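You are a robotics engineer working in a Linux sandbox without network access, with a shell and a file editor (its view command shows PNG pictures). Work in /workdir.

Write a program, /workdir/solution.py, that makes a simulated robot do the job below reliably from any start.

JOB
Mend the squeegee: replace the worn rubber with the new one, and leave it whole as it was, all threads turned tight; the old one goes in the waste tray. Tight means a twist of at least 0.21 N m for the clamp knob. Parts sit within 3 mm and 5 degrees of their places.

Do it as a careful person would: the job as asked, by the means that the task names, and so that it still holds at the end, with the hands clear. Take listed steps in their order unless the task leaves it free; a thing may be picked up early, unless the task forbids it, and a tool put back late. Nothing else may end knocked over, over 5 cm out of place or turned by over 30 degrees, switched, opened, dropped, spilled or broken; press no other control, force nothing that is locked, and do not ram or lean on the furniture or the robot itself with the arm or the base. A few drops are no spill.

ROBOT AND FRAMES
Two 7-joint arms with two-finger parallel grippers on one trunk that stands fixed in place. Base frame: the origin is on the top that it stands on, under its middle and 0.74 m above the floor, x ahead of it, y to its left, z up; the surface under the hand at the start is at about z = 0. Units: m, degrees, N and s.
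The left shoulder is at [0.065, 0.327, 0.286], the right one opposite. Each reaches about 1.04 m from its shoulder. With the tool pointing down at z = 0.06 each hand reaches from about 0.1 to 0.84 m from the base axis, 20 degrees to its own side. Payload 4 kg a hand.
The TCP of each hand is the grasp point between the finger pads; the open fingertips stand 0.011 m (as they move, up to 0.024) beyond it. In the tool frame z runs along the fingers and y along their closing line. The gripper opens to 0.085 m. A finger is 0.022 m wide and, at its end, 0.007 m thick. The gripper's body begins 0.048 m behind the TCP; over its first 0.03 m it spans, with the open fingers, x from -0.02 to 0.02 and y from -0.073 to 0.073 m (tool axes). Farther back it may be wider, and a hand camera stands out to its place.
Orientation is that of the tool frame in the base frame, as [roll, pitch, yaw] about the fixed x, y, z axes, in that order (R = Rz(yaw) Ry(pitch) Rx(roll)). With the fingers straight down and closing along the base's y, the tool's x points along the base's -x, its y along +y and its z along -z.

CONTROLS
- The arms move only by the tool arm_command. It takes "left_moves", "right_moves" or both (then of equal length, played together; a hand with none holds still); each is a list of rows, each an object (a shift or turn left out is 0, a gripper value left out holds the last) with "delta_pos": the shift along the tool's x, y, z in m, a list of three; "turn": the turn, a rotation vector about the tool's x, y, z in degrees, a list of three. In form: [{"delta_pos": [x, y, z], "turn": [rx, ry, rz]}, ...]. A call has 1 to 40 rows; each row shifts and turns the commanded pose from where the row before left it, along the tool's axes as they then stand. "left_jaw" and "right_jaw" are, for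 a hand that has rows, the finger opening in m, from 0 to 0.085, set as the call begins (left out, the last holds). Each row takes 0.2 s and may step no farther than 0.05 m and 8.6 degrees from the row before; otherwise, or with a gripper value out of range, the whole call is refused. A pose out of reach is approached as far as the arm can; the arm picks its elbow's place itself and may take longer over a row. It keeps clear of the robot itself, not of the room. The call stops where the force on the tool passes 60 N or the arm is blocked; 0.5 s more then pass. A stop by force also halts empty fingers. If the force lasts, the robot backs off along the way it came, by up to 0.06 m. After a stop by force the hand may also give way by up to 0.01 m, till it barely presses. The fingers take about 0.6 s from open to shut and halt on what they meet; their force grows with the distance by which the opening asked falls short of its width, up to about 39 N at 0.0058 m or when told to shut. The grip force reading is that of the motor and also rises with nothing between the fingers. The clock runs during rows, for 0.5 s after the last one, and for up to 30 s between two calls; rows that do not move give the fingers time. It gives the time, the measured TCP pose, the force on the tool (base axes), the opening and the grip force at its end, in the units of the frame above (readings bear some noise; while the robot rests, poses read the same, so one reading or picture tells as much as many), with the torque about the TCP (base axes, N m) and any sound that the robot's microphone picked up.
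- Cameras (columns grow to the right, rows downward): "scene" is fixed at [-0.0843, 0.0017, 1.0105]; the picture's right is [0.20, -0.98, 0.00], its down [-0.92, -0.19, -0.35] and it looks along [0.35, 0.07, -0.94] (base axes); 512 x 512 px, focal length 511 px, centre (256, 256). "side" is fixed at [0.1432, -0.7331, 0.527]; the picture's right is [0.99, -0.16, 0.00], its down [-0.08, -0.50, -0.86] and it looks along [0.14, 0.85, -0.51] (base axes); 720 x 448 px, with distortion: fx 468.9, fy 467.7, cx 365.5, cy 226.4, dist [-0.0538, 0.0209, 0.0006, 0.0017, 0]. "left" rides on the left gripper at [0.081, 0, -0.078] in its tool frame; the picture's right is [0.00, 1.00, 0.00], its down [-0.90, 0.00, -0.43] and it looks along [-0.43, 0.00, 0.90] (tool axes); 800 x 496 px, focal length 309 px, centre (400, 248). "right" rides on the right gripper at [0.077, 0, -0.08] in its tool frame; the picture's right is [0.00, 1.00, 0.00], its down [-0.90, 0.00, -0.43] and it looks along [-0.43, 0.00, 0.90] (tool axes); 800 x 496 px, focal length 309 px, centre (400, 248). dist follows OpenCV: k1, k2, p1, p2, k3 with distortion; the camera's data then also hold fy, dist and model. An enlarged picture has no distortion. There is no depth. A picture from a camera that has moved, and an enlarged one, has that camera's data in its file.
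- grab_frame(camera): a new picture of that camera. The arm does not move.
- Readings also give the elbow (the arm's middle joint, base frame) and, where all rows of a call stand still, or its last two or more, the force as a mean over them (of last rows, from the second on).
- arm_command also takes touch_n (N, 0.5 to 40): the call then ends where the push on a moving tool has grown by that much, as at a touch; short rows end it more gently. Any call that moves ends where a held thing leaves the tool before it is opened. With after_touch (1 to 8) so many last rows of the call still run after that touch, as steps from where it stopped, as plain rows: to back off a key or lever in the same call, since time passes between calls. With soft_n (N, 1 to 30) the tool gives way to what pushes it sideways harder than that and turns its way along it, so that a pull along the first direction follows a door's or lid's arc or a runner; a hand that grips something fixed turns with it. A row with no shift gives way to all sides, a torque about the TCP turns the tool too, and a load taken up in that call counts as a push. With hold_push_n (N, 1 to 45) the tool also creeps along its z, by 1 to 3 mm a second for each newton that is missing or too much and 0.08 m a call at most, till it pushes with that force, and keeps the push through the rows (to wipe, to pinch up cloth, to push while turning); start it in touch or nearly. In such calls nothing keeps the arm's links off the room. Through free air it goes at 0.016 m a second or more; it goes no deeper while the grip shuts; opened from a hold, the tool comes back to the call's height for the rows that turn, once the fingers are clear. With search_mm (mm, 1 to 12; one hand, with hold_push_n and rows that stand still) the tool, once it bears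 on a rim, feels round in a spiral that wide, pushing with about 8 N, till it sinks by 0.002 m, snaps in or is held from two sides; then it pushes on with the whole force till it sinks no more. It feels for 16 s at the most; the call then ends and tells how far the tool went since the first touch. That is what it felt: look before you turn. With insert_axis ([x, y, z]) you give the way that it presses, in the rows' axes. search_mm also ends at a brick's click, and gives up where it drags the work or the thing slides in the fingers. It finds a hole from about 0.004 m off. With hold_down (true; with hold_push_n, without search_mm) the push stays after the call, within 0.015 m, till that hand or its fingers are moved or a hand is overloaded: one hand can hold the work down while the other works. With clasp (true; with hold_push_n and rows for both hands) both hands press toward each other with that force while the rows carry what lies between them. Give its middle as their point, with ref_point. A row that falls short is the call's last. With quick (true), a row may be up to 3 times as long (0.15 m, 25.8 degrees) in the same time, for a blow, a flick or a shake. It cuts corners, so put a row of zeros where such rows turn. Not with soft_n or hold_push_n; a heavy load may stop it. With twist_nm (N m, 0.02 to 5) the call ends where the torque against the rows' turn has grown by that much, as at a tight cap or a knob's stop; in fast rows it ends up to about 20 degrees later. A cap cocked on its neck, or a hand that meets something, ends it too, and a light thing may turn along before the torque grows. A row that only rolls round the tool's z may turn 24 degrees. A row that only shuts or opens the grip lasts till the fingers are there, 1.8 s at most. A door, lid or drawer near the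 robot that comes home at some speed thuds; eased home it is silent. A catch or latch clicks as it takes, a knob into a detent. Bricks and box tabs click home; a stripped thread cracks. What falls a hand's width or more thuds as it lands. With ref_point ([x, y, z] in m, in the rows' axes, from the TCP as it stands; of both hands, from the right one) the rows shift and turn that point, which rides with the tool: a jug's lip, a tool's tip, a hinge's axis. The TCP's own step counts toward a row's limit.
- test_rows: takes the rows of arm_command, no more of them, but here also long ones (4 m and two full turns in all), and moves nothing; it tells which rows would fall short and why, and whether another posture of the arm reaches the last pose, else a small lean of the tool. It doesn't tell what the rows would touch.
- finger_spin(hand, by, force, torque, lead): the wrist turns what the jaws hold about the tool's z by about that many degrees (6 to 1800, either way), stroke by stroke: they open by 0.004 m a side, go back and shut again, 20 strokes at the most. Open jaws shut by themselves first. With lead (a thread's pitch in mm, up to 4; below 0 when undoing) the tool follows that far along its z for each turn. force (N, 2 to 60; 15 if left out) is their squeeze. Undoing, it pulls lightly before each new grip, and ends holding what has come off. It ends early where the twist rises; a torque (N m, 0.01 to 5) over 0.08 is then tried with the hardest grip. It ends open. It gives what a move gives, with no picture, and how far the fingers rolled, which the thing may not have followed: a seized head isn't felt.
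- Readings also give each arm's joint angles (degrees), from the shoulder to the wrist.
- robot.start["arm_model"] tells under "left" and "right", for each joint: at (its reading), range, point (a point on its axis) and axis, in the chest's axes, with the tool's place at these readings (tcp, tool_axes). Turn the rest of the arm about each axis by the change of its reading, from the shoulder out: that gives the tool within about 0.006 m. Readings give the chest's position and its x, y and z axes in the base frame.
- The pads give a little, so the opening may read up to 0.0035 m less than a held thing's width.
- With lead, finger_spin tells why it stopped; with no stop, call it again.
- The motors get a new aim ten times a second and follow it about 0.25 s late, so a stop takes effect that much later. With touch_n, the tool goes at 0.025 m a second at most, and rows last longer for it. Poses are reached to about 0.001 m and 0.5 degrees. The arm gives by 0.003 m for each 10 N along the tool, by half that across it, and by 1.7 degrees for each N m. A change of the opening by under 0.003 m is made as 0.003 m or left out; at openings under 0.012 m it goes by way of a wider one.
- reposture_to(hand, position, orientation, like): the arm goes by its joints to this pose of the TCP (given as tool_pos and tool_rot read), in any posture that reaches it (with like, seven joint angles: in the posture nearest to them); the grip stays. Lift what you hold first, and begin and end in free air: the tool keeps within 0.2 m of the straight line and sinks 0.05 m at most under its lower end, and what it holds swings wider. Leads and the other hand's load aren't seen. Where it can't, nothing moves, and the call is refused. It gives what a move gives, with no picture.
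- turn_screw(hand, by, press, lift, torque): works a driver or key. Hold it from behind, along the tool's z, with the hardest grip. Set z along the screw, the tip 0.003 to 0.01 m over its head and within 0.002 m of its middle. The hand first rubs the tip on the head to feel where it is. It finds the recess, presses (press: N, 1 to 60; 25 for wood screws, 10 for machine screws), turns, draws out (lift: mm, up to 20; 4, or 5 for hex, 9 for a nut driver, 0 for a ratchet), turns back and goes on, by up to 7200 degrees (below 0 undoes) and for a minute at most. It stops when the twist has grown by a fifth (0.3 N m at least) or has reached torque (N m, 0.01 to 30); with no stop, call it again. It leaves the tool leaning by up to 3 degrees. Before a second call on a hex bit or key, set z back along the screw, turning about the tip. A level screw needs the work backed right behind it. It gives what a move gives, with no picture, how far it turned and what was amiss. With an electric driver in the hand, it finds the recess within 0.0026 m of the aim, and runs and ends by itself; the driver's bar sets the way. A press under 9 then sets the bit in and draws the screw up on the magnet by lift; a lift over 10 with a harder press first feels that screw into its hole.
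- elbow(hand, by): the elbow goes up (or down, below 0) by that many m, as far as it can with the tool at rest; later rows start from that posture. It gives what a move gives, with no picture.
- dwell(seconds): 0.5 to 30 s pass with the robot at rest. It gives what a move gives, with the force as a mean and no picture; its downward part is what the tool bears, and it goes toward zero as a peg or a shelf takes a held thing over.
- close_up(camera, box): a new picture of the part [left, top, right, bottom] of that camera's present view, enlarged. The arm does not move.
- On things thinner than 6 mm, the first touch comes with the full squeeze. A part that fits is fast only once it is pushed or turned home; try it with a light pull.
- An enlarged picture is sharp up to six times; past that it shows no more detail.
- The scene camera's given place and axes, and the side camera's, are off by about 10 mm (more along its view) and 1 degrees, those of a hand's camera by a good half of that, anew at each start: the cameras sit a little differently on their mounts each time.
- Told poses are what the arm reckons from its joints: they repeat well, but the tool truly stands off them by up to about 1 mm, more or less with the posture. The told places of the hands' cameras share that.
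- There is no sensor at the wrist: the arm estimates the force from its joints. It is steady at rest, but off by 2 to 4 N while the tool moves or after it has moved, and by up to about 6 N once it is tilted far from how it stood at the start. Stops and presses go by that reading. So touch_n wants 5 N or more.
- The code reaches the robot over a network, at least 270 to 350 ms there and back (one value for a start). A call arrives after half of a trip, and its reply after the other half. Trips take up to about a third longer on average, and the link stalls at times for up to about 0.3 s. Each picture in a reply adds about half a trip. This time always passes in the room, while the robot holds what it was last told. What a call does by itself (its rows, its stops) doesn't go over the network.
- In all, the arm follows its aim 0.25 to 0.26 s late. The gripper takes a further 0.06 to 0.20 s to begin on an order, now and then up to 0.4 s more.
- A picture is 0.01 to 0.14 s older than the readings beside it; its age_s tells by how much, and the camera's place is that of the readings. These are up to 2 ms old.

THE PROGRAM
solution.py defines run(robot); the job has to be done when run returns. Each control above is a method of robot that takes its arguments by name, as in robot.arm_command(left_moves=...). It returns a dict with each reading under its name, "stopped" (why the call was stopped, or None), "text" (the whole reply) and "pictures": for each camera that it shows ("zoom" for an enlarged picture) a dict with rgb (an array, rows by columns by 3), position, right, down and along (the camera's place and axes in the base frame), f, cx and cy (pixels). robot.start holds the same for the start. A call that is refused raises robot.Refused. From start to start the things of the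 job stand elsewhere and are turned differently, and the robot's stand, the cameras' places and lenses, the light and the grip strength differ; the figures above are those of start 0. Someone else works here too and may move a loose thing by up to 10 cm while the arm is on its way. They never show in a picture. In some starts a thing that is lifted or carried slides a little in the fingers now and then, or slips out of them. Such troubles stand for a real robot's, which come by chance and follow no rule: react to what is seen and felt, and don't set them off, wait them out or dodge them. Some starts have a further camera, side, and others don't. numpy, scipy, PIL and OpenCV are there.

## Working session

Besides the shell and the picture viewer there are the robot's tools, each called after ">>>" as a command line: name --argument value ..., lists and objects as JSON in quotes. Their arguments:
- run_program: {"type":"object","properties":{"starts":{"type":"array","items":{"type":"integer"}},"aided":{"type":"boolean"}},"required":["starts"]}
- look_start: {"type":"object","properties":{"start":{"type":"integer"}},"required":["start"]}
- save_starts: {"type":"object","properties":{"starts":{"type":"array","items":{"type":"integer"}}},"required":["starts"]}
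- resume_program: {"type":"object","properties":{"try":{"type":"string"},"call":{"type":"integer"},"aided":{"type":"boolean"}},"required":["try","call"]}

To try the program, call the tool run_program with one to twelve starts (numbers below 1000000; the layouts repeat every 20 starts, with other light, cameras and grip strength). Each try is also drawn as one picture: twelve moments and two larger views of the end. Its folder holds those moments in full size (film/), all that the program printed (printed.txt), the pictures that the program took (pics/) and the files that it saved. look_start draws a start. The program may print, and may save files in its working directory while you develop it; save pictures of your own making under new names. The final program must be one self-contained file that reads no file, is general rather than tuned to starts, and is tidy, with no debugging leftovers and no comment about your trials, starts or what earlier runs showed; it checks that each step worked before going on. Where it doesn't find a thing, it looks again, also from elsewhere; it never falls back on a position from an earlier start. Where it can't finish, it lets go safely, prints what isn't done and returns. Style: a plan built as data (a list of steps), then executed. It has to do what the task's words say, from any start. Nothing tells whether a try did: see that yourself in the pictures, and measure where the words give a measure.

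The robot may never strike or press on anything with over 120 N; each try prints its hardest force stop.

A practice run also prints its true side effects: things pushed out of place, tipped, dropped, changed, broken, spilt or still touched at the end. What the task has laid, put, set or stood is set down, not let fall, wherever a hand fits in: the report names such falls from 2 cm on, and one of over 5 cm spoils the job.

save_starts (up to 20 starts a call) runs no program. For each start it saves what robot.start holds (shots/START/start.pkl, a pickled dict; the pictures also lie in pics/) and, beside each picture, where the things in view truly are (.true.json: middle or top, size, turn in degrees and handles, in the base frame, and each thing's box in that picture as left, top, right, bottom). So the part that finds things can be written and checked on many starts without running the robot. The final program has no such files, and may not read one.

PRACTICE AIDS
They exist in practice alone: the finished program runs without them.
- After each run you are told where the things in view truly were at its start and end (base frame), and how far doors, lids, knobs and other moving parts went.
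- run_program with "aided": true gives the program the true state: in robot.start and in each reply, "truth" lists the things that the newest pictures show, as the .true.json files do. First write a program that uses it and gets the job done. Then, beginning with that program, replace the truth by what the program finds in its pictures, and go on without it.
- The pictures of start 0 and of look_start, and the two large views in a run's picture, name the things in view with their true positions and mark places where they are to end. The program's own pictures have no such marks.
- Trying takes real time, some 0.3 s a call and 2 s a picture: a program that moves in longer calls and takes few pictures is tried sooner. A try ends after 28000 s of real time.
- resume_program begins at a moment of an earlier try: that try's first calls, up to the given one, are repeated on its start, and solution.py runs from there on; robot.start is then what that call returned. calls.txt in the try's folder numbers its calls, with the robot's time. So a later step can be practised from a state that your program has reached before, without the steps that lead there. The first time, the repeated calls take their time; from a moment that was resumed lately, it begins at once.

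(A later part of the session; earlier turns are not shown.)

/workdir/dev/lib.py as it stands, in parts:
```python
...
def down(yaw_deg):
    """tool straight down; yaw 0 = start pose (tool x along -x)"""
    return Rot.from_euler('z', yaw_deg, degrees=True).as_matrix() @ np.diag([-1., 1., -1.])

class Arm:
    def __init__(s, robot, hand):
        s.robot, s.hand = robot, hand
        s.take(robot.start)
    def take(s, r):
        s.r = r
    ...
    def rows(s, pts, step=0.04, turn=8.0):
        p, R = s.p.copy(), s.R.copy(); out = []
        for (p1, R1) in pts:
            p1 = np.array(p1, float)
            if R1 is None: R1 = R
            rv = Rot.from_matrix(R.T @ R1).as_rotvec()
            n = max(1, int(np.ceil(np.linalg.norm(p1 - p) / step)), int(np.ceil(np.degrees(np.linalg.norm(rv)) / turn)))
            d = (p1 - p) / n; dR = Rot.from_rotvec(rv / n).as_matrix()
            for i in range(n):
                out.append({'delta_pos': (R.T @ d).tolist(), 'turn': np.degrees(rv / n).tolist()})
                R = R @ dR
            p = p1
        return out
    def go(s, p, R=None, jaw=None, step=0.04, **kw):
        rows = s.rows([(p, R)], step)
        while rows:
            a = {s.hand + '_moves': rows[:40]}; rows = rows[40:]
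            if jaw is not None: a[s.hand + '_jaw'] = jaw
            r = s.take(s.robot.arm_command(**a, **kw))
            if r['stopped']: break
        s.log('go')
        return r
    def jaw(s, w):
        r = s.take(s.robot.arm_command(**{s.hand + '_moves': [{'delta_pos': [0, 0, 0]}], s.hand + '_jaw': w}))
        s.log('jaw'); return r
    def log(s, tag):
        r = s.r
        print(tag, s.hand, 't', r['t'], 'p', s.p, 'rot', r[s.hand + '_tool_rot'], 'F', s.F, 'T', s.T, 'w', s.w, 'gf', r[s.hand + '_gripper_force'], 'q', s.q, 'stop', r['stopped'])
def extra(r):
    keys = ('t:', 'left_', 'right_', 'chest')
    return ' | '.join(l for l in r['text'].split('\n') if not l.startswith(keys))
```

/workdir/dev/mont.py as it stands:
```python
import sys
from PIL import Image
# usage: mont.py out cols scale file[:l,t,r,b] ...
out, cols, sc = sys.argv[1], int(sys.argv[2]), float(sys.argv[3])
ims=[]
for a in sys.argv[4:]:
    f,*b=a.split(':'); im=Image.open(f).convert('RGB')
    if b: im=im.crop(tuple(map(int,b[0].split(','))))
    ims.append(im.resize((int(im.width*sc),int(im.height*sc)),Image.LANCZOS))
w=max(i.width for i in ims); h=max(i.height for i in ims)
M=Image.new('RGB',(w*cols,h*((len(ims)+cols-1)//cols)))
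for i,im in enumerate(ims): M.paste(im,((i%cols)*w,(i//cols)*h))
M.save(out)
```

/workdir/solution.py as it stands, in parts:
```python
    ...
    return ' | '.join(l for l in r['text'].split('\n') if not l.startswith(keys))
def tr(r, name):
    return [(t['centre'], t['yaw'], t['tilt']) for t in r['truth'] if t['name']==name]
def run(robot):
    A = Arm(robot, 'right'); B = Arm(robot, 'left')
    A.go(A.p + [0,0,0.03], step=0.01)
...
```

```bash
cd /workdir/runs/004_start1; grep -v "^\[{" printed.txt | sed 's/ q \[[^]]*\]//' | cut -c1-220 | head -42; ls pics | grep png | tr '\n' ' '
```

```text
go right t 249.6 p [ 0.3777 -0.0562  0.1072] rot [179.5, -0.6, -100.2] F [-0.8 -0.2 -0.5] T [ 0.06 -0.26  0.06] w 0.0307 gf 37.7 stop None
go right t 252.4 p [ 0.2198 -0.0999  0.1003] rot [-179.9, 0.2, -180.0] F [ 1.2 -0.5 -1.8] T [ 0.19 -0.05  0.14] w 0.0307 gf 37.9 stop None
go right t 254.2 p [ 0.2191 -0.1003  0.0444] rot [179.8, -0.2, 179.9] F [ 0.2  0.9 -1.5] T [-0.03 -0.04  0.11] w 0.0307 gf 37.7 stop None
go right t 256.8 p [ 0.2204 -0.0998  0.0316] rot [-179.9, -0.1, -179.9] F [0.4 0.4 0.5] T [-0.03  0.01  0.08] w 0.0307 gf 37.7 stop stopped in row 9 (right hand): the force on the tool changed by as much as was asked; th
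jaw right t 258.0 p [ 0.2204 -0.0997  0.0316] rot [-179.9, -0.1, -180.0] F [0.5 0.4 0.1] T [-0.02  0.01  0.08] w 0.0448 gf 0.0 stop None
go right t 259.2 p [ 0.2198 -0.0999  0.1004] rot [180.0, 0.0, -180.0] F [ 1.2 -0.4 -1.7] T [ 0.22 -0.09 -0.05] w 0.0448 gf 0.0 stop None
[([0.377, 0.075, 0.045], -90.0, 0), ([0.22, -0.099, 0.011], 91.0, 0)]
go right t 262.3 p [0.3771 0.0757 0.1188] rot [-179.8, 0.0, 120.1] F [-0.2  0.9 -0.6] T [-0.11 -0.3   0.17] w 0.0496 gf 0.0 stop None
go right t 263.8 p [0.3772 0.0749 0.0633] rot [-180.0, 0.0, 120.1] F [ 1.1  1.6 -0.9] T [-0.3  -0.22  0.11] w 0.05 gf 0.0 stop None
jaw right t 265.0 p [0.3774 0.0748 0.0635] rot [-180.0, 0.0, 120.1] F [ 2.   1.8 -0.1] T [-0.3  -0.18  0.18] w 0.0303 gf 37.5 stop None
turn right t 266.8 p [0.3773 0.0748 0.0636] rot [-179.9, 0.1, 129.9] F [0.7 0.2 0. ] T [-0.15 -0.04  0.1 ] w 0.0303 gf 38.1 stop None
right joints allow a turn about the tool's z of: [290.0, -70.0]
turn right t 268.8 p [0.3773 0.0748 0.0635] rot [-179.9, 0.0, 140.1] F [ 0.6  0.6 -0.6] T [ 0.   -0.09  0.03] w 0.0303 gf 37.7 stop None
right joints allow a turn about the tool's z of: [300.0, -60.0]
turn right t 270.6 p [0.3773 0.0747 0.0635] rot [-179.9, 0.0, 150.0] F [1.1 0.4 0. ] T [-0.15 -0.09  0.08] w 0.03 gf 37.9 stop None
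right joints allow a turn about the tool's z of: [310.0, -50.0]
turn right t 272.4 p [0.3773 0.0747 0.0635] rot [179.9, 0.1, 160.0] F [ 0.3  0.6 -0.5] T [-0.08 -0.21  0.11] w 0.03 gf 37.8 stop None
right joints allow a turn about the tool's z of: [320.0, -40.0]
turn right t 274.3 p [0.3773 0.0746 0.0636] rot [179.5, 0.1, 170.0] F [ 0.2  0.5 -1.3] T [-0.13 -0.09  0.05] w 0.03 gf 37.6 stop None
right joints allow a turn about the tool's z of: [330.0, -30.0]
turn right t 276.1 p [0.3772 0.0746 0.0636] rot [179.6, 0.4, 179.8] F [ 1.2 -1.9 -2.5] T [ 0.36 -0.06  0.17] w 0.03 gf 37.7 stop None
right joints allow a turn about the tool's z of: [340.0, -20.0]
spin right t 347.1 p [0.3773 0.0746 0.0656] rot [-179.6, -0.7, -179.4] F [ 0.  -0.1 -0.8] T [ 0.01 -0.3   0.13] w 0.0448 gf 0.1 stop None
fingers rolled: -720.0 | strokes: 5
spin right t 421.6 p [0.3777 0.075  0.0678] rot [-180.0, -0.1, 171.1] F [-0.4  0.3 -0.1] T [ 0.04 -0.25 -0.08] w 0.0448 gf 0.0 stop None
fingers rolled: -710.0 | strokes: 5
spin right t 489.1 p [0.3772 0.076  0.0755] rot [-179.3, 0.8, 130.1] F [ 0.3 -0.3 -0.2] T [ 0.07 -0.15  0.06] w 0.0296 gf 38.2 stop it has come off its thread and is still held
fingers rolled: -679.0 | strokes: 5 | stopped: it has come off its thread and is still held
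go right t 490.6 p [0.3776 0.0764 0.1057] rot [-179.3, 0.8, 130.1] F [ 1.7 -1.2 -1.9] T [ 0.13  0.11 -0.06] w 0.0296 gf 37.6 stop None
go right t 492.8 p [ 0.2199 -0.0205  0.0997] rot [-179.8, 0.1, -179.9] F [-0.9  0.1 -2.1] T [ 0.1  -0.29  0.01] w 0.0296 gf 37.7 stop None
go right t 494.0 p [ 0.2202 -0.0201  0.0453] rot [179.9, -0.2, 179.9] F [ 1.4  1.6 -1.4] T [-0.25  0.13  0.03] w 0.0296 gf 37.6 stop None
go right t 496.8 p [ 0.2202 -0.0197  0.0306] rot [179.9, 0.2, 179.9] F [-0.4  0.9  0.3] T [-0.09 -0.14  0.12] w 0.0296 gf 37.8 stop stopped in row 10 (right hand): the force on the tool changed by as much as was asked; t
jaw right t 498.0 p [ 0.2202 -0.0197  0.0305] rot [179.9, 0.2, 179.9] F [-0.5  0.9 -0.1] T [-0.09 -0.15  0.12] w 0.0448 gf 0.1 stop None
go right t 499.2 p [ 0.22   -0.0196  0.1005] rot [-180.0, 0.1, 179.9] F [ 1.5  0.4 -1.8] T [0.03 0.05 0.03] w 0.0448 gf 0.0 stop None
[([0.22, -0.019, 0.011], -36.0, 0), ([0.22, -0.099, 0.011], 91.0, 0)]
go right t 501.9 p [0.4205 0.0104 0.1291] rot [-179.9, -0.2, -179.9] F [ 1.6  0.8 -1.8] T [-0.18  0.1   0.09] w 0.0847 gf 0.0 stop None
go right t 505.6 p [0.3633 0.0101 0.1196] rot [179.9, 0.2, -89.9] F [ 1.5  1.1 -2.8] T [-0.09  0.06  0.11] w 0.04 gf 0.1 stop None
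go right t 507.1 p [0.3641 0.0102 0.0614] rot [179.9, -0.3, -89.9] F [ 1.  -0.3 -2.5] T [ 0.08 -0.04  0.13] w 0.04 gf 0.1 stop None
jaw right t 508.5 p [0.3641 0.0101 0.0619] rot [179.9, -0.2, -89.9] F [ 0.2 -0.4 -1.7] T [ 0.26 -0.05  0.11] w 0.0141 gf 37.6 stop None
go right t 511.1 p [0.3642 0.0093 0.0905] rot [-179.8, -0.2, -90.0] F [ 0.4  0.1 -3.7] T [ 0.17 -0.23  0.08] w 0.0141 gf 37.6 stop None
go right t 514.4 p [0.1497 0.1205 0.0899] rot [-179.7, 0.3, -90.1] F [ 0.6 -1.2 -3.3] T [ 0.28 -0.02 -0.04] w 0.0141 gf 38.2 stop None
go right t 515.6 p [0.1497 0.1199 0.0399] rot [179.7, 0.2, -90.0] F [-0.7  1.1 -1.8] T [-0.22 -0.2   0.16] w 0.0141 gf 37.5 stop None
020_right.png 023_zoom.png 028_right.png 052_right.png 054_zoom.png 058_right.png 060_right.png 061_zoom.png 069_zoom.png 070_zoom.png 
```

```bash
cd /workdir/runs/004_start1/pics; python3 /workdir/dev/mont.py /tmp/a.png 2 0.9 054_zoom.png 069_zoom.png 060_right.png 070_zoom.png
```

```text
(no output)
```

View /tmp/a.png

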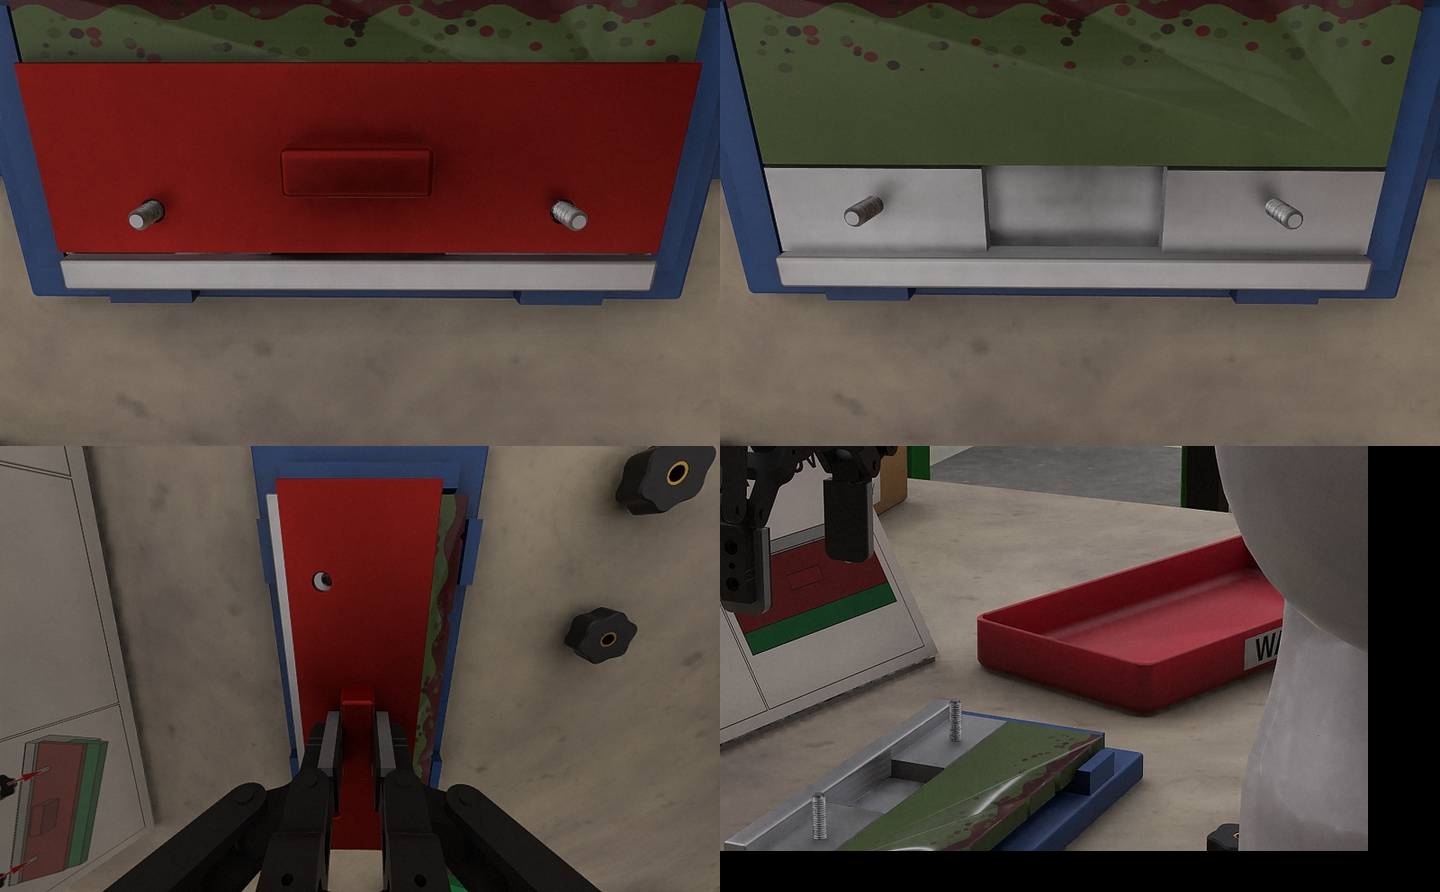

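```bash
cd /workdir; python3 - <<'E'
s=open('dev/lib.py').read()
s=s.replace("""        s.take(robot.start)
""","""        s.take(robot.start); s.sync()
    def sync(s):
        s.cp, s.cR = s.p.copy(), s.R.copy()
""")
s=s.replace("p, R = s.p.copy(), s.R.copy(); out = []","p, R = s.cp.copy(), s.cR.copy(); out = []")
s=s.replace("""            p = p1
        return out""","""            p = p1
        s.cp, s.cR = p, R
        return out""")
s=s.replace("if r['stopped']: break","if r['stopped']: s.sync(); break")
s=s.replace("'q', s.q, 'stop', r['stopped'])","'stop', str(r['stopped'])[:70])")
s+='''
def tr(r, name):
    return [(t['centre'], t['yaw'], t['tilt']) for t in r['truth'] if t['name']==name]
'''
open('dev/lib.py','w').write(s)
E
cat > dev/p4.py <<'E'
def run(robot):
    A = Arm(robot, 'right'); B = Arm(robot, 'left')
    A.go([0.34, 0.011, 0.12], down(90), jaw=0.066)
    r = robot.grab_frame(camera='right')
    A.go([0.34, 0.011, 0.0425], down(90), step=0.02)
    A.jaw(0.0)
    r = robot.grab_frame(camera='right')
    A.go([0.34, 0.011, 0.09], down(90), step=0.01)
    r = robot.grab_frame(camera='right'); print(tr(r,'worn rubber'))
    A.go([0.355, -0.339, 0.09], down(71))
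    A.go([0.355, -0.339, 0.035], down(71))
    A.go([0.355, -0.339, 0.015], down(71), step=0.002, touch_n=5)
    A.jaw(0.066)
    A.go([0.355, -0.339, 0.2], down(71))
    r = robot.grab_frame(camera='right'); print(tr(r,'worn rubber'))
    B.go([0.37, 0.01, 0.2], down(0))
    r = robot.close_up(camera='left', box=[200, 0, 600, 248])
    B.go([0.316, 0.317, 0.15], down(-113), jaw=0.07)
    r = robot.grab_frame(camera='left')
    B.go([0.316, 0.317, 0.0365], down(-113), step=0.02)
    B.jaw(0.0)
    B.go([0.316, 0.317, 0.09], down(-113), step=0.01)
    r = robot.grab_frame(camera='left'); print(tr(r,'new rubber'))
    B.go([0.339, 0.011, 0.09], down(-90))
    r = robot.grab_frame(camera='left'); print(tr(r,'new rubber'))
    r = robot.grab_frame(camera='scene')
    B.go([0.339, 0.011, 0.06], down(-90))
    B.go([0.339, 0.011, 0.035], down(-90), step=0.002, touch_n=5)
    B.jaw(0.064)
    B.go([0.339, 0.011, 0.15], down(-90))
    r = robot.grab_frame(camera='left'); print(tr(r,'new rubber'))
    B.go([0.40, 0.3, 0.2], down(-90))
    r = robot.grab_frame(camera='left')
    A.go([0.15, 0.12, 0.12], down(90), jaw=0.04)
    r = robot.grab_frame(camera='right'); print(tr(r,'clamp bar'))
    A.go([0.15, 0.12, 0.033], down(90), step=0.02)
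    A.jaw(0.0)
    A.go([0.15, 0.12, 0.09], down(90), step=0.02)
    A.go([0.364, 0.011, 0.09], down(90))
    r = robot.grab_frame(camera='right'); print(tr(r,'clamp bar'), tr(r,'squeegee holder'))
    A.go([0.364, 0.011, 0.055], down(90), step=0.002, touch_n=5)
    r = robot.grab_frame(camera='right'); print(tr(r,'clamp bar'), tr(r,'squeegee holder'))
    A.jaw(0.04)
    A.go([0.364, 0.011, 0.12], down(90))
    A.go([0.22, -0.019, 0.1], down(0), jaw=0.05)
    r = robot.close_up(camera='right', box=[300, 130, 500, 330])
    A.go([0.22, -0.019, 0.031], down(0), step=0.02)
    A.jaw(0.0)
    A.go([0.22, -0.019, 0.09], down(0), step=0.02)
    A.go([0.378, 0.077, 0.09], down(0))
    r = robot.close_up(camera='right', box=[300, 200, 500, 400]); print(tr(r,'clamp knob'))
    A.go([0.378, 0.077, 0.065], down(0), step=0.002, touch_n=5)
    r = robot.close_up(camera='right', box=[300, 200, 500, 400]); print(tr(r,'clamp knob'))
E
cat dev/lib.py dev/p4.py > solution.py; tail -2 runs/004_start1/calls.txt
```

```text
57 524.2 s close_up
58 524.7 s close_up
```

>>> resume_program --try "runs/004_start1" --call 57 --aided true

```text
start 1: the program ran to its end; ended at 611 s after 51 calls; force stops 0; side effects: clamp knob is still touched; picture: runs/005_start1/film.png
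truly, at the start (base frame, m): new rubber middle [0.316, 0.317, 0.019], turned -113.0 degrees; clamp bar middle [0.364, 0.01, 0.04], turned -90.0 degrees; clamp knob middle [0.378, 0.076, 0.045], turned -90.0 degrees; clamp knob middle [0.378, -0.056, 0.045], turned -90.0 degrees; worn rubber middle [0.34, 0.01, 0.025], turned -90.0 degrees; waste top [0.355, -0.339, 0.004], turned -109.0 degrees; squeegee leaflet middle [0.612, -0.05, 0.133], turned -101.0 degrees; squeegee holder middle [0.37, 0.01, 0.032], turned -90.0 degrees; waste tray middle [0.355, -0.339, 0.015], turned -109.0 degrees; ribbed rest middle [0.316, 0.317, 0.007], turned -113.0 degrees; carton middle [0.72, -0.45, 0.04], turned -85.0 degrees
truly, at the end (base frame, m): new rubber middle [0.316, 0.317, 0.019], turned -113.0 degrees; clamp bar middle [0.362, 0.011, 0.039], turned -90.0 degrees; clamp knob middle [0.379, 0.077, 0.058], turned -36.0 degrees; clamp knob middle [0.22, -0.099, 0.011], turned 91.0 degrees; worn rubber middle [0.355, -0.34, 0.009], turned -109.0 degrees; waste top [0.355, -0.339, 0.004], turned -109.0 degrees; squeegee holder middle [0.37, 0.011, 0.032], turned -90.0 degrees; ribbed rest middle [0.316, 0.317, 0.007], turned -113.0 degrees; squeegee leaflet middle [0.612, -0.05, 0.133], turned -101.0 degrees; waste tray middle [0.355, -0.339, 0.015], turned -109.0 degrees
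6, 0.317, 0.019], -113.0, 0)]
go left t 575.1 p [0.4018 0.288  0.2242] rot [179.6, -0.2, 98.0] F [-0.1 -0.6  0.2] T [ 0.27 -0.11  0.14] w 0.064 gf 0.0 stop None
go right t 579.1 p [0.1493 0.1202 0.1176] rot [179.9, -0.1, -90.1] F [ 1.5 -0.7 -1. ] T [0.09 0.04 0.07] w 0.04 gf 0.0 stop None
[([0.15, 0.12, 0.011], -90.0, 0)]
go right t 581.6 p [0.1503 0.1201 0.0303] rot [179.9, 0.0, -90.1] F [ 0.1 -1.4 -0.2] T [ 0.11 -0.2   0.08] w 0.04 gf 0.1 stop None
jaw right t 583.0 p [0.1503 0.1202 0.0306] rot [179.9, 0.0, -90.1] F [ 0.4 -2.   5.5] T [-0.39 -0.28  0.11] w 0.0141 gf 38.4 stop None
go right t 584.5 p [0.15   0.1209 0.0886] rot [179.8, 0.0, -90.2] F [ 0.5 -0.4 -1.7] T [-0.01 -0.1  -0.06] w 0.0141 gf 37.5 stop None
go right t 587.5 p [0.3633 0.0118 0.0881] rot [-179.8, -0.4, -90.0] F [ 0.3  0.7 -3.3] T [-0.12 -0.09  0.1 ] w 0.0141 gf 38.1 stop None
[([0.363, 0.012, 0.068], -90.0, 1)] [([0.371, 0.011, 0.032], -90.0, 0)]
go right t 592.4 p [0.363  0.0115 0.0601] rot [-179.7, -0.1, -90.0] F [-0.2  0.  -4.3] T [ 0.   -0.2   0.29] w 0.0141 gf 37.5 stop stopped in row 18 (right hand): the force on the tool changed by as mu
[([0.363, 0.012, 0.04], -90.0, 0)] [([0.37, 0.011, 0.032], -90.0, 0)]
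jaw right t 594.3 p [0.3633 0.0116 0.0599] rot [179.8, -0.1, -90.0] F [ 0.1 -0.4 -1.9] T [ 0.04 -0.15  0.23] w 0.0403 gf 0.0 stop None
go right t 596.3 p [0.366  0.0101 0.1187] rot [179.8, -0.1, -90.0] F [ 0.4 -0.1 -1.8] T [-0.01 -0.08  0.04] w 0.0403 gf 0.0 stop None
go right t 599.5 p [ 0.2216 -0.0198  0.0994] rot [-179.8, 0.0, 179.9] F [ 1.1  0.1 -1.7] T [ 0.   -0.03  0.25] w 0.0503 gf 0.0 stop None
go right t 601.7 p [ 0.2206 -0.0199  0.0307] rot [-179.8, -0.1, -179.9] F [ 2.4  0.1 -0.8] T [0.05 0.15 0.09] w 0.0503 gf 0.0 stop None
jaw right t 603.6 p [ 0.221  -0.0194  0.0304] rot [-179.9, -0.1, -179.9] F [2.1 0.2 0. ] T [0.05 0.06 0.05] w 0.0296 gf 38.1 stop None
go right t 605.1 p [ 0.2214 -0.0198  0.0905] rot [-179.9, -0.1, -179.9] F [ 0.6  1.  -2.1] T [-0.18 -0.17  0.03] w 0.0296 gf 37.9 stop None
go right t 607.6 p [0.3788 0.0763 0.0893] rot [-179.8, -0.1, -179.9] F [ 0.5  0.1 -2.3] T [ 0.   -0.08  0.1 ] w 0.0296 gf 37.4 stop None
[([0.378, 0.077, 0.07], -36.0, 0), ([0.22, -0.099, 0.011], 91.0, 0)]
go right t 610.7 p [0.3792 0.0766 0.0778] rot [-179.8, -0.1, -179.9] F [ 0.8 -0.4 -1.2] T [-0.04 -0.11  0.15] w 0.0296 gf 37.7 stop stopped in row 9 (right hand): the force on the tool changed by as muc
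[([0.379, 0.077, 0.058], -36.0, 0), ([0.22, -0.099, 0.011], 91.0, 0)]
```

```bash
cd /workdir/runs/005_start1; cat printed.txt | sed 's/ T \[[^]]*\]//' | cut -c1-200 | head -30; ls pics | grep png | tr '\n' ' '
```

```text
go right t 527.7 p [0.3391 0.0111 0.1195] rot [-179.7, 0.0, -90.0] F [ 0.   0.  -0.8] w 0.0662 gf 0.1 stop None
go right t 529.8 p [0.3399 0.0111 0.0423] rot [-179.8, -0.1, -90.1] F [ 0.2 -0.4 -1.2] w 0.0662 gf 0.0 stop None
jaw right t 531.7 p [0.3398 0.0111 0.0425] rot [-179.9, -0.1, -90.1] F [ 0.2  0.1 -2.3] w 0.0481 gf 37.8 stop None
go right t 534.0 p [0.34   0.0113 0.0901] rot [-179.9, -0.1, -90.2] F [ 1.3  0.7 -2.5] w 0.0481 gf 37.1 stop None
[([0.34, 0.011, 0.072], -90.0, 0)]
go right t 537.9 p [ 0.3538 -0.3381  0.0916] rot [-179.7, -0.2, -109.1] F [-0.4 -0.4 -1. ] w 0.0481 gf 38.2 stop None
go right t 539.9 p [ 0.3544 -0.3391  0.0369] rot [-179.7, -0.1, -109.1] F [ 1.   0.1 -2.4] w 0.0481 gf 37.4 stop None
go right t 542.3 p [ 0.3549 -0.3389  0.0267] rot [-179.8, 0.0, -109.1] F [ 1.  -0.4  1.2] w 0.0481 gf 37.5 stop stopped in row 8 (right hand): the force on the tool changed by as muc
jaw right t 543.5 p [ 0.3549 -0.3389  0.0267] rot [-179.8, 0.0, -109.1] F [ 0.9 -0.1  0.2] w 0.0659 gf 0.1 stop None
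go right t 546.1 p [ 0.3546 -0.3384  0.1993] rot [-179.8, 0.0, -109.1] F [-0.9  1.1 -1.2] w 0.0659 gf 0.1 stop None
[([0.355, -0.34, 0.009], -109.0, 0)]
go left t 548.8 p [0.37   0.0095 0.1996] rot [-180.0, 0.0, 179.9] F [ 0.2  0.1 -0.2] w 0.0851 gf 0.1 stop None
go left t 553.4 p [0.3182 0.2954 0.153 ] rot [179.8, 0.0, 75.0] F [ 0.2 -1.   0.4] w 0.0703 gf 0.0 stop None
go left t 555.9 p [0.3168 0.2947 0.0599] rot [179.7, -0.2, 75.0] F [-0.1  0.3 -0.3] w 0.0703 gf 0.0 stop None
jaw left t 557.7 p [0.3169 0.2948 0.0601] rot [179.6, -0.3, 75.0] F [ 0.   0.4 -0.3] w 0.0 gf 30.1 stop None
go left t 559.8 p [0.3162 0.2943 0.1136] rot [179.6, -0.3, 75.0] F [ 0.6  0.  -0.8] w 0.0 gf 30.2 stop None
[([0.316, 0.317, 0.019], -113.0, 0)]
go left t 562.7 p [ 0.3815 -0.006   0.1121] rot [179.6, -0.3, 97.8] F [-0.8 -0.8 -0.4] w 0.0 gf 30.8 stop None
[([0.316, 0.317, 0.019], -113.0, 0)]
go left t 564.7 p [ 0.382  -0.005   0.0825] rot [179.6, 0.0, 97.8] F [ 0.5  0.  -1.2] w 0.0 gf 30.5 stop None
go left t 568.2 p [ 0.3824 -0.0051  0.0579] rot [179.5, 0.0, 97.7] F [ 0.3 -0.4 -0.4] w 0.0 gf 30.3 stop None
jaw left t 569.8 p [ 0.3825 -0.0054  0.0574] rot [179.6, -0.2, 98.0] F [-0.5 -0.5  0.1] w 0.064 gf 0.1 stop None
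go left t 571.4 p [ 0.3808 -0.0055  0.1726] rot [179.6, -0.2, 98.0] F [ 0.5 -0.3 -0.7] w 0.064 gf 0.2 stop None
[([0.316, 0.317, 0.019], -113.0, 0)]
go left t 575.1 p [0.4018 0.288  0.2242] rot [179.6, -0.2, 98.0] F [-0.1 -0.6  0.2] w 0.064 gf 0.0 stop None
go right t 579.1 p [0.1493 0.1202 0.1176] rot [179.9, -0.1, -90.1] F [ 1.5 -0.7 -1. ] w 0.04 gf 0.0 stop None
[([0.15, 0.12, 0.011], -90.0, 0)]
go right t 581.6 p [0.1503 0.1201 0.0303] rot [179.9, 0.0, -90.1] F [ 0.1 -1.4 -0.2] w 0.04 gf 0.1 stop None
jaw right t 583.0 p [0.1503 0.1202 0.0306] rot [179.9, 0.0, -90.1] F [ 0.4 -2.   5.5] w 0.0141 gf 38.4 stop None
go right t 584.5 p [0.15   0.1209 0.0886] rot [179.8, 0.0, -90.2] F [ 0.5 -0.4 -1.7] w 0.0141 gf 37.5 stop None
071_zoom.png 073_right.png 076_right.png 078_right.png 085_right.png 087_zoom.png 089_left.png 093_left.png 095_left.png 096_scene.png 101_left.png 103_left.png 105_right.png 110_right.png 112_right.png 117_zoom.png 122_zoom.png 124_zoom.png 
```

```bash
cd /workdir/runs/005_start1/pics; python3 /workdir/dev/mont.py /tmp/a.png 3 0.6 073_right.png 078_right.png 085_right.png 087_zoom.png 089_left.png 110_right.png 117_zoom.png 122_zoom.png 124_zoom.png
```

```text
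(no output)
```

View /tmp/a.png

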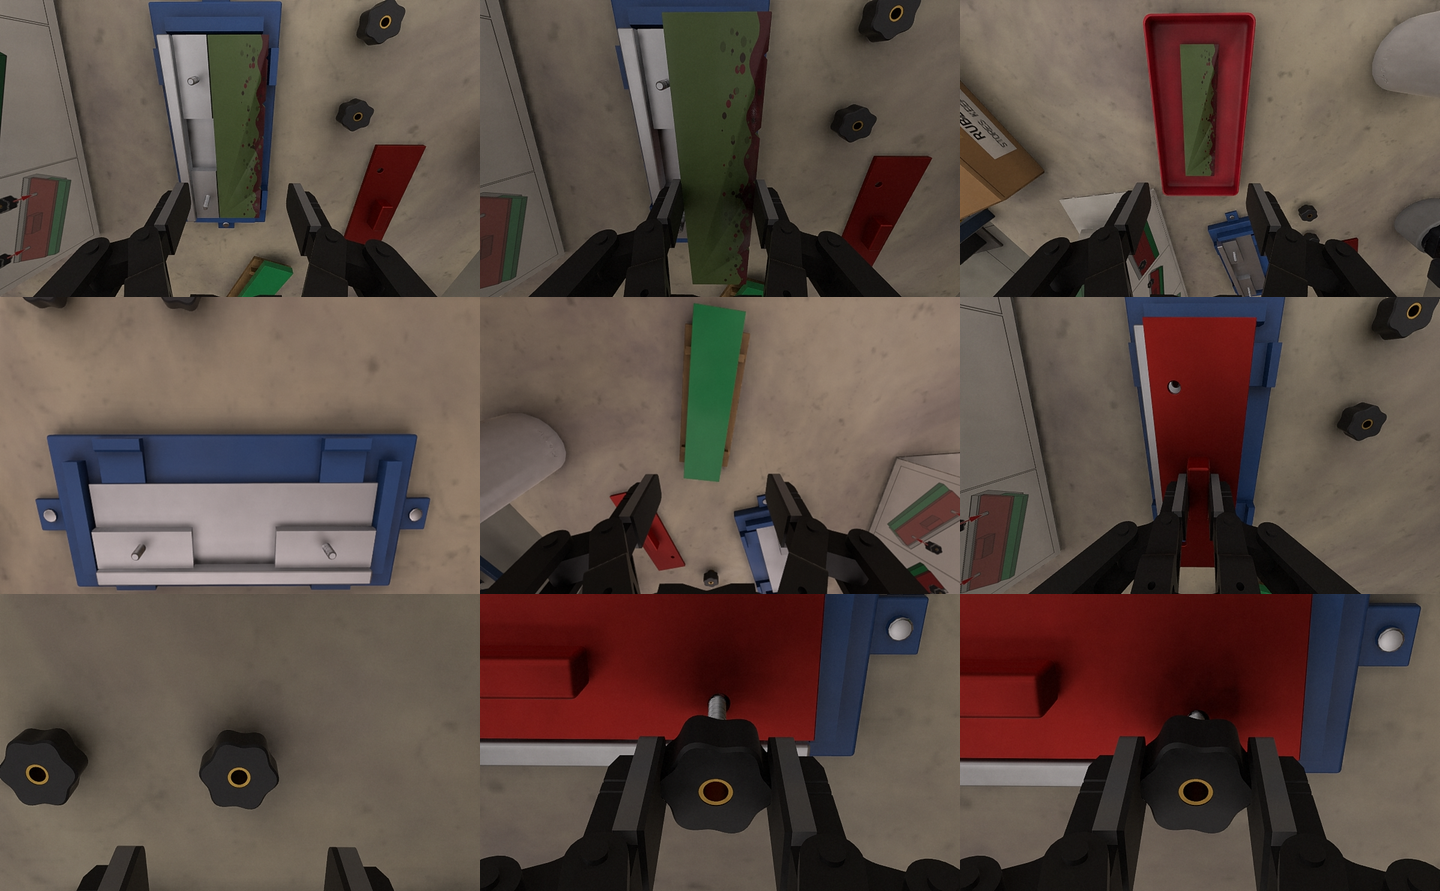

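```bash
cd /workdir; python3 - <<'E'
s=open('dev/lib.py').read()
s=s.replace("if r['stopped']: s.sync(); break","if r['stopped']: s.cp = s.p.copy(); break")
s=s.replace("""    def jaw(s, w):""","""    def fine(s, p, R, n=2):
        for i in range(n):
            s.sync()
            if np.linalg.norm(s.p - p) < 0.0003 and Rot.from_matrix(s.R.T @ R).magnitude() < 0.004: break
            s.go(p, R)
    def jaw(s, w):""")
open('dev/lib.py','w').write(s)
E
cat > dev/p5.py <<'E'
def run(robot):
    A = Arm(robot, 'right'); B = Arm(robot, 'left')
    rows = B.rows([([0.316, 0.317, 0.15], down(-113))]); B.sync()
    r = robot.test_rows(left_moves=rows); print(r)
    r = robot.test_rows(left_moves=B.rows([([0.316, 0.317, 0.15], down(67))])); B.sync(); print(r)
    r = B.go([0.316, 0.317, 0.15], down(67), jaw=0.07); print(extra(r))
    B.fine([0.316, 0.317, 0.08], down(67))
    r = robot.grab_frame(camera='left')
    B.go([0.316, 0.317, 0.0365], down(67), step=0.02)
    B.jaw(0.0)
    B.go([0.316, 0.317, 0.09], down(67), step=0.01)
    r = robot.grab_frame(camera='left'); print(tr(r,'new rubber'))
    B.go([0.339, 0.011, 0.09], down(90))
    B.fine([0.339, 0.011, 0.06], down(90))
    r = robot.grab_frame(camera='left'); print(tr(r,'new rubber'))
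    B.go([0.339, 0.011, 0.035], down(90), step=0.002, touch_n=5)
    B.jaw(0.064)
    B.go([0.339, 0.011, 0.12], down(90))
    r = robot.grab_frame(camera='left'); print(tr(r,'new rubber'))
    B.go([0.316, 0.317, 0.15], down(90))
    r = robot.grab_frame(camera='left')
    B.go([0.316, 0.4, 0.25], down(90))
    A.go([0.15, 0.12, 0.12], down(-90), jaw=0.04)
    A.fine([0.15, 0.12, 0.08], down(-90))
    r = robot.grab_frame(camera='right'); print(tr(r,'clamp bar'))
    A.go([0.15, 0.12, 0.033], down(-90), step=0.02)
    A.jaw(0.0)
    A.go([0.15, 0.12, 0.09], down(-90), step=0.02)
    A.go([0.364, 0.011, 0.09], down(-90))
    A.fine([0.364, 0.011, 0.09], down(-90))
    r = robot.grab_frame(camera='right'); print(tr(r,'clamp bar'), tr(r,'squeegee holder'))
    A.go([0.364, 0.011, 0.055], down(-90), step=0.002, touch_n=5)
    r = robot.grab_frame(camera='right'); print(tr(r,'clamp bar'), tr(r,'squeegee holder'))
    A.jaw(0.04)
    A.go([0.364, 0.011, 0.12], down(-90))
    A.go([0.22, -0.019, 0.1], down(-90), jaw=0.05)
    A.fine([0.22, -0.019, 0.06], down(-90))
    A.go([0.22, -0.019, 0.031], down(-90), step=0.02)
    A.jaw(0.0)
    A.go([0.22, -0.019, 0.09], down(-90), step=0.02)
    A.go([0.378, 0.077, 0.09], down(-90))
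    A.fine([0.378, 0.077, 0.085], down(-90))
    r = robot.close_up(camera='right', box=[300, 200, 500, 400]); print(tr(r,'clamp knob'))
    A.go([0.378, 0.077, 0.065], down(-90), step=0.002, touch_n=5)
    r = robot.close_up(camera='right', box=[300, 200, 500, 400]); print(tr(r,'clamp knob'))
    r = A.take(robot.arm_command(right_moves=[{'delta_pos':[0,0,0]}]*3, hold_push_n=8, search_mm=3)); A.log('search'); print(extra(r))
    r = robot.close_up(camera='right', box=[300, 200, 500, 400]); print(tr(r,'clamp knob'))
E
cat dev/lib.py dev/p5.py > solution.py; sed -n 66,76p runs/005_start1/calls.txt
```

```text
66 539.9 s arm_command
67 542.3 s arm_command
68 543.5 s arm_command
69 546.1 s arm_command
70 546.5 s grab_frame
71 548.8 s arm_command
72 549.1 s close_up
73 553.4 s arm_command
74 553.7 s grab_frame
75 555.9 s arm_command
76 557.7 s arm_command
```

>>> resume_program --try "runs/005_start1" --call 71 --aided true

```text
start 1: the program ran to its end; ended at 629 s after 50 calls; force stops 0; side effects: clamp knob is still touched; picture: runs/006_start1/film.png
truly, at the start (base frame, m): new rubber middle [0.316, 0.317, 0.019], turned -113.0 degrees; clamp bar middle [0.364, 0.01, 0.04], turned -90.0 degrees; clamp knob middle [0.378, 0.076, 0.045], turned -90.0 degrees; clamp knob middle [0.378, -0.056, 0.045], turned -90.0 degrees; worn rubber middle [0.34, 0.01, 0.025], turned -90.0 degrees; waste top [0.355, -0.339, 0.004], turned -109.0 degrees; squeegee leaflet middle [0.612, -0.05, 0.133], turned -101.0 degrees; squeegee holder middle [0.37, 0.01, 0.032], turned -90.0 degrees; waste tray middle [0.355, -0.339, 0.015], turned -109.0 degrees; ribbed rest middle [0.316, 0.317, 0.007], turned -113.0 degrees; carton middle [0.72, -0.45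, 0.04], turned -85.0 degrees
truly, at the end (base frame, m): new rubber middle [0.341, 0.009, 0.025], turned -90.0 degrees; clamp bar middle [0.364, 0.01, 0.04], turned -90.0 degrees; clamp knob middle [0.378, 0.075, 0.051], turned -37.0 degrees; clamp knob middle [0.22, -0.099, 0.011], turned 91.0 degrees; worn rubber middle [0.355, -0.34, 0.009], turned -109.0 degrees; waste top [0.355, -0.339, 0.004], turned -109.0 degrees; squeegee holder middle [0.37, 0.009, 0.032], turned -90.0 degrees; squeegee leaflet middle [0.612, -0.05, 0.133], turned -101.0 degrees; ribbed rest middle [0.316, 0.319, 0.007], turned -113.0 degrees; waste tray middle [0.355, -0.339, 0.015], turned -109.0 degrees
in row 16 (right hand): the force on the tool changed by as mu
[([0.364, 0.011, 0.04], -90.0, 0)] [([0.37, 0.011, 0.032], -90.0, 0)]
jaw right t 603.2 p [0.364  0.0108 0.0634] rot [179.8, 0.4, 89.7] F [-0.3 -0.5 -1.5] T [-0.01 -0.29  0.12] w 0.0403 gf 0.0 stop None
go right t 604.4 p [0.3639 0.0118 0.1207] rot [179.8, 0.3, 89.7] F [ 1.7  2.2 -0.8] T [-0.27 -0.05 -0.02] w 0.0403 gf 0.1 stop None
go right t 606.1 p [ 0.2201 -0.019   0.1005] rot [179.6, 0.3, 89.7] F [-0.2 -1.  -2.6] T [ 0.25 -0.23  0.07] w 0.0503 gf 0.0 stop None
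go right t 607.3 p [ 0.219  -0.0184  0.0595] rot [-179.7, 0.0, 90.0] F [-0.7  0.1 -2.1] T [ 0.2  -0.27  0.22] w 0.0503 gf 0.0 stop None
go right t 608.3 p [ 0.2204 -0.0183  0.0597] rot [-179.7, -0.1, 90.0] F [-0.1  0.6 -2.2] T [ 0.04 -0.19  0.17] w 0.0503 gf 0.0 stop None
go right t 609.6 p [ 0.2205 -0.0194  0.0311] rot [-179.7, 0.0, 90.1] F [ 0.3  0.2 -2.2] T [-0.08 -0.21  0.14] w 0.0503 gf 0.0 stop None
jaw right t 611.0 p [ 0.2205 -0.019   0.0314] rot [-179.7, -0.1, 90.1] F [ 0.9  0.2 -1.7] T [-0.12 -0.13  0.09] w 0.0307 gf 37.9 stop None
go right t 612.4 p [ 0.2206 -0.0192  0.0906] rot [-179.7, -0.1, 90.1] F [-0.7  1.1 -1.6] T [ 0.  -0.2  0. ] w 0.0307 gf 38.0 stop None
go right t 614.4 p [0.3786 0.0774 0.09  ] rot [-179.7, -0.1, 90.1] F [-0.7  0.  -2. ] T [-0.01 -0.31  0.1 ] w 0.0307 gf 38.2 stop None
go right t 615.4 p [0.378  0.0774 0.0853] rot [179.8, -0.1, 90.1] F [-0.2 -0.6 -1.7] T [ 0.05 -0.23  0.11] w 0.0307 gf 38.4 stop None
go right t 616.5 p [0.378  0.0764 0.085 ] rot [179.8, -0.1, 90.1] F [ 0.6  0.4 -1.3] T [-0.05 -0.23  0.12] w 0.0307 gf 37.5 stop None
[([0.378, 0.076, 0.064], -36.0, 1), ([0.22, -0.099, 0.011], 91.0, 0)]
go right t 619.8 p [0.3784 0.0766 0.0714] rot [-179.7, -0.1, 90.1] F [-0.3  0.5 -0.8] T [ 0.01 -0.06  0.15] w 0.0307 gf 38.1 stop stopped in row 10 (right hand): the force on the tool changed by as mu
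[([0.378, 0.077, 0.051], -36.0, 0), ([0.22, -0.099, 0.011], 91.0, 0)]
search right t 628.5 p [0.3783 0.0748 0.0715] rot [179.9, -0.7, 89.4] F [ 0.5  0.8 -1. ] T [-0.07 -0.09 -0.03] w 0.0307 gf 37.1 stop stopped in row 3 (right hand): it sank and bears again, or is held fro
right joints allow a turn about the tool's z of: [260.0, -190.0] | the right tool went since the first touch: [-0.0001, -0.0017, -0.0001] | stopped in row 3 (right hand): it sank and bears again, or is held from two sides; the commanded pose is now the measured one
[([0.378, 0.075, 0.051], -37.0, 0), ([0.22, -0.099, 0.011], 91.0, 0)]
```

```bash
cd /workdir/runs/006_start1; cat printed.txt | sed 's/ T \[[^]]*\]//' | cut -c1-700 | head -22; ls pics | grep png | tr '\n' ' '; tail -4 calls.txt
```

```text
{'stopped': None, 'text': 'left hand would fall short: row 15 (row 15: joint 6, 7 at its end (1 is at the shoulder); short by 0.022 m and 8.0 degrees; another posture of the arm reaches the last pose)', 'left hand would fall short': 'row 15 (row 15: joint 6, 7 at its end (1 is at the shoulder); short by 0.022 m and 8.0 degrees; another posture of the arm reaches the last pose)', 'truth': [{'name': 'new rubber', 'centre': [0.316, 0.317, 0.019], 'size': [0.2, 0.05, 0.01], 'yaw': -113.0, 'tilt': 0, 'foot_top_z': [0.014, 0.024]}, {'name': 'clamp bar', 'centre': [0.15, 0.12, 0.011], 'size': [0.2, 0.057, 0.021], 'yaw': -90.0, 'tilt': 0, 'foot_top_z': [0.0, 0.021]}, {'name': 'clamp knob', 'centre':
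{'stopped': None, 'text': 'every row is in reach', 'every row is in reach': '', 'truth': [{'name': 'new rubber', 'centre': [0.316, 0.317, 0.019], 'size': [0.2, 0.05, 0.01], 'yaw': -113.0, 'tilt': 0, 'foot_top_z': [0.014, 0.024]}, {'name': 'clamp bar', 'centre': [0.15, 0.12, 0.011], 'size': [0.2, 0.057, 0.021], 'yaw': -90.0, 'tilt': 0, 'foot_top_z': [0.0, 0.021]}, {'name': 'clamp knob', 'centre': [0.22, -0.019, 0.011], 'size': [0.031, 0.03, 0.021], 'yaw': -36.0, 'tilt': 0, 'foot_top_z': [0.0, 0.021]}, {'name': 'clamp knob', 'centre': [0.22, -0.099, 0.011], 'size': [0.031, 0.03, 0.021], 'yaw': 91.0, 'tilt': 0, 'foot_top_z': [0.0, 0.021]}, {'name': 'worn rubber', 'centre': [0.355, -0.34, 0.009]
go left t 552.9 p [0.316  0.3167 0.1507] rot [180.0, -0.2, -112.8] F [ 1.4 -0.5 -0.5] w 0.0703 gf 0.1 stop None
left joints allow a turn about the tool's z of: [70.0, -290.0]
go left t 554.1 p [0.3149 0.3164 0.0798] rot [179.9, 0.2, -113.1] F [ 0.1 -0.9 -0.6] w 0.0703 gf 0.0 stop None
go left t 555.9 p [0.3166 0.3177 0.0802] rot [-179.9, 0.1, -112.9] F [ 0.3 -0.9 -1. ] w 0.0703 gf 0.1 stop None
go left t 557.8 p [0.3155 0.318  0.0365] rot [180.0, 0.1, -113.0] F [ 1.5 -1.2  0. ] w 0.0703 gf 0.0 stop None
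jaw left t 560.6 p [0.316  0.3178 0.0373] rot [-179.9, 0.3, -113.0] F [ 1.  -0.6 -0.2] w 0.0481 gf 37.5 stop None
go left t 562.6 p [0.3155 0.3185 0.0893] rot [-179.9, 0.1, -112.9] F [ 0.5 -1.1 -2. ] w 0.0481 gf 37.1 stop None
[([0.315, 0.318, 0.07], -113.0, 0)]
go left t 566.3 p [0.3395 0.013  0.0903] rot [180.0, -0.4, -89.9] F [-0.2 -0.7 -2.6] w 0.0481 gf 37.3 stop None
go left t 567.3 p [0.339  0.0111 0.0604] rot [-180.0, 0.1, -89.9] F [-0.1  0.2 -0.9] w 0.0481 gf 37.1 stop None
go left t 568.3 p [0.3391 0.0112 0.0606] rot [-180.0, 0.1, -89.9] F [ 0.   0.3 -1.2] w 0.0481 gf 37.0 stop None
[([0.34, 0.011, 0.042], -90.0, 0)]
go left t 571.8 p [0.3401 0.0106 0.0433] rot [-180.0, 0.1, -89.9] F [ 0.4 -0.9  0.7] w 0.0481 gf 37.7 stop stopped in row 11 (left hand): the force on the tool changed by as muc
jaw left t 573.2 p [0.3401 0.0106 0.0433] rot [-180.0, 0.1, -89.9] F [ 0.6 -0.2 -0.6] w 0.064 gf 0.1 stop None
go left t 574.6 p [0.3382 0.011  0.1201] rot [-179.9, 0.1, -89.9] F [-0.3  0.1 -0.3] w 0.064 gf 0.1 stop None
[([0.34, 0.01, 0.025], -90.0, 0)]
go left t 578.3 p [0.3158 0.3153 0.1511] rot [-180.0, 0.2, -90.1] F [ 0.3 -0.7  0.1] w 0.064 gf 0.0 stop None
go left t 580.5 p [0.3162 0.3987 0.252 ] rot [-179.8, 0.1, -90.0] F [-0.5 -0.7 -0.8] w 0.064 gf 0.2 stop None
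go right t 585.5 p [0.1501 0.1197 0.1199] rot [-179.9, 0.2, 89.9] F [ 0.5  1.  -1.3] w 0.04 gf 0.0 stop None
go right t 586.5 p [0.1499 0.1199 0.0792] rot [179.9, 0.0, 90.1] F [ 0.3 -1.6 -1.5] w 0.04 gf 0.0 stop None
094_left.png 098_left.png 102_left.png 106_left.png 108_left.png 114_right.png 121_right.png 123_right.png 136_zoom.png 138_zoom.png 140_zoom.png 118 619.8 s arm_command
119 620.1 s close_up
120 628.5 s arm_command
121 628.8 s close_up
```

```bash
cd /workdir; cat > dev/p6.py <<'E'
def run(robot):
    A = Arm(robot, 'right')
    for i in range(6):
        r = A.take(robot.finger_spin(hand='right', by=720, force=20, lead=1.0, torque=0.1))
        A.log('spin'); print(extra(r))
        r2 = robot.close_up(camera='right', box=[300, 200, 500, 400]); print(tr(r2,'clamp knob'))
        if r['stopped']: break
    A.sync()
    A.jaw(0.0)
    for i in range(24):
        r = A.take(robot.arm_command(right_moves=[{'turn':[0,0,4]}] + [{'turn':[0,0,0]}]*3))
        r2 = robot.close_up(camera='right', box=[300, 200, 500, 400])
        print(r['right_tool_rot'], 'Tz', A.T[2], 'w', A.w, 'q7', A.q[6], tr(r2,'clamp knob')[0], extra(r)[55:])
E
cat dev/lib.py dev/p6.py > solution.py
```

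```text
(no output)
```

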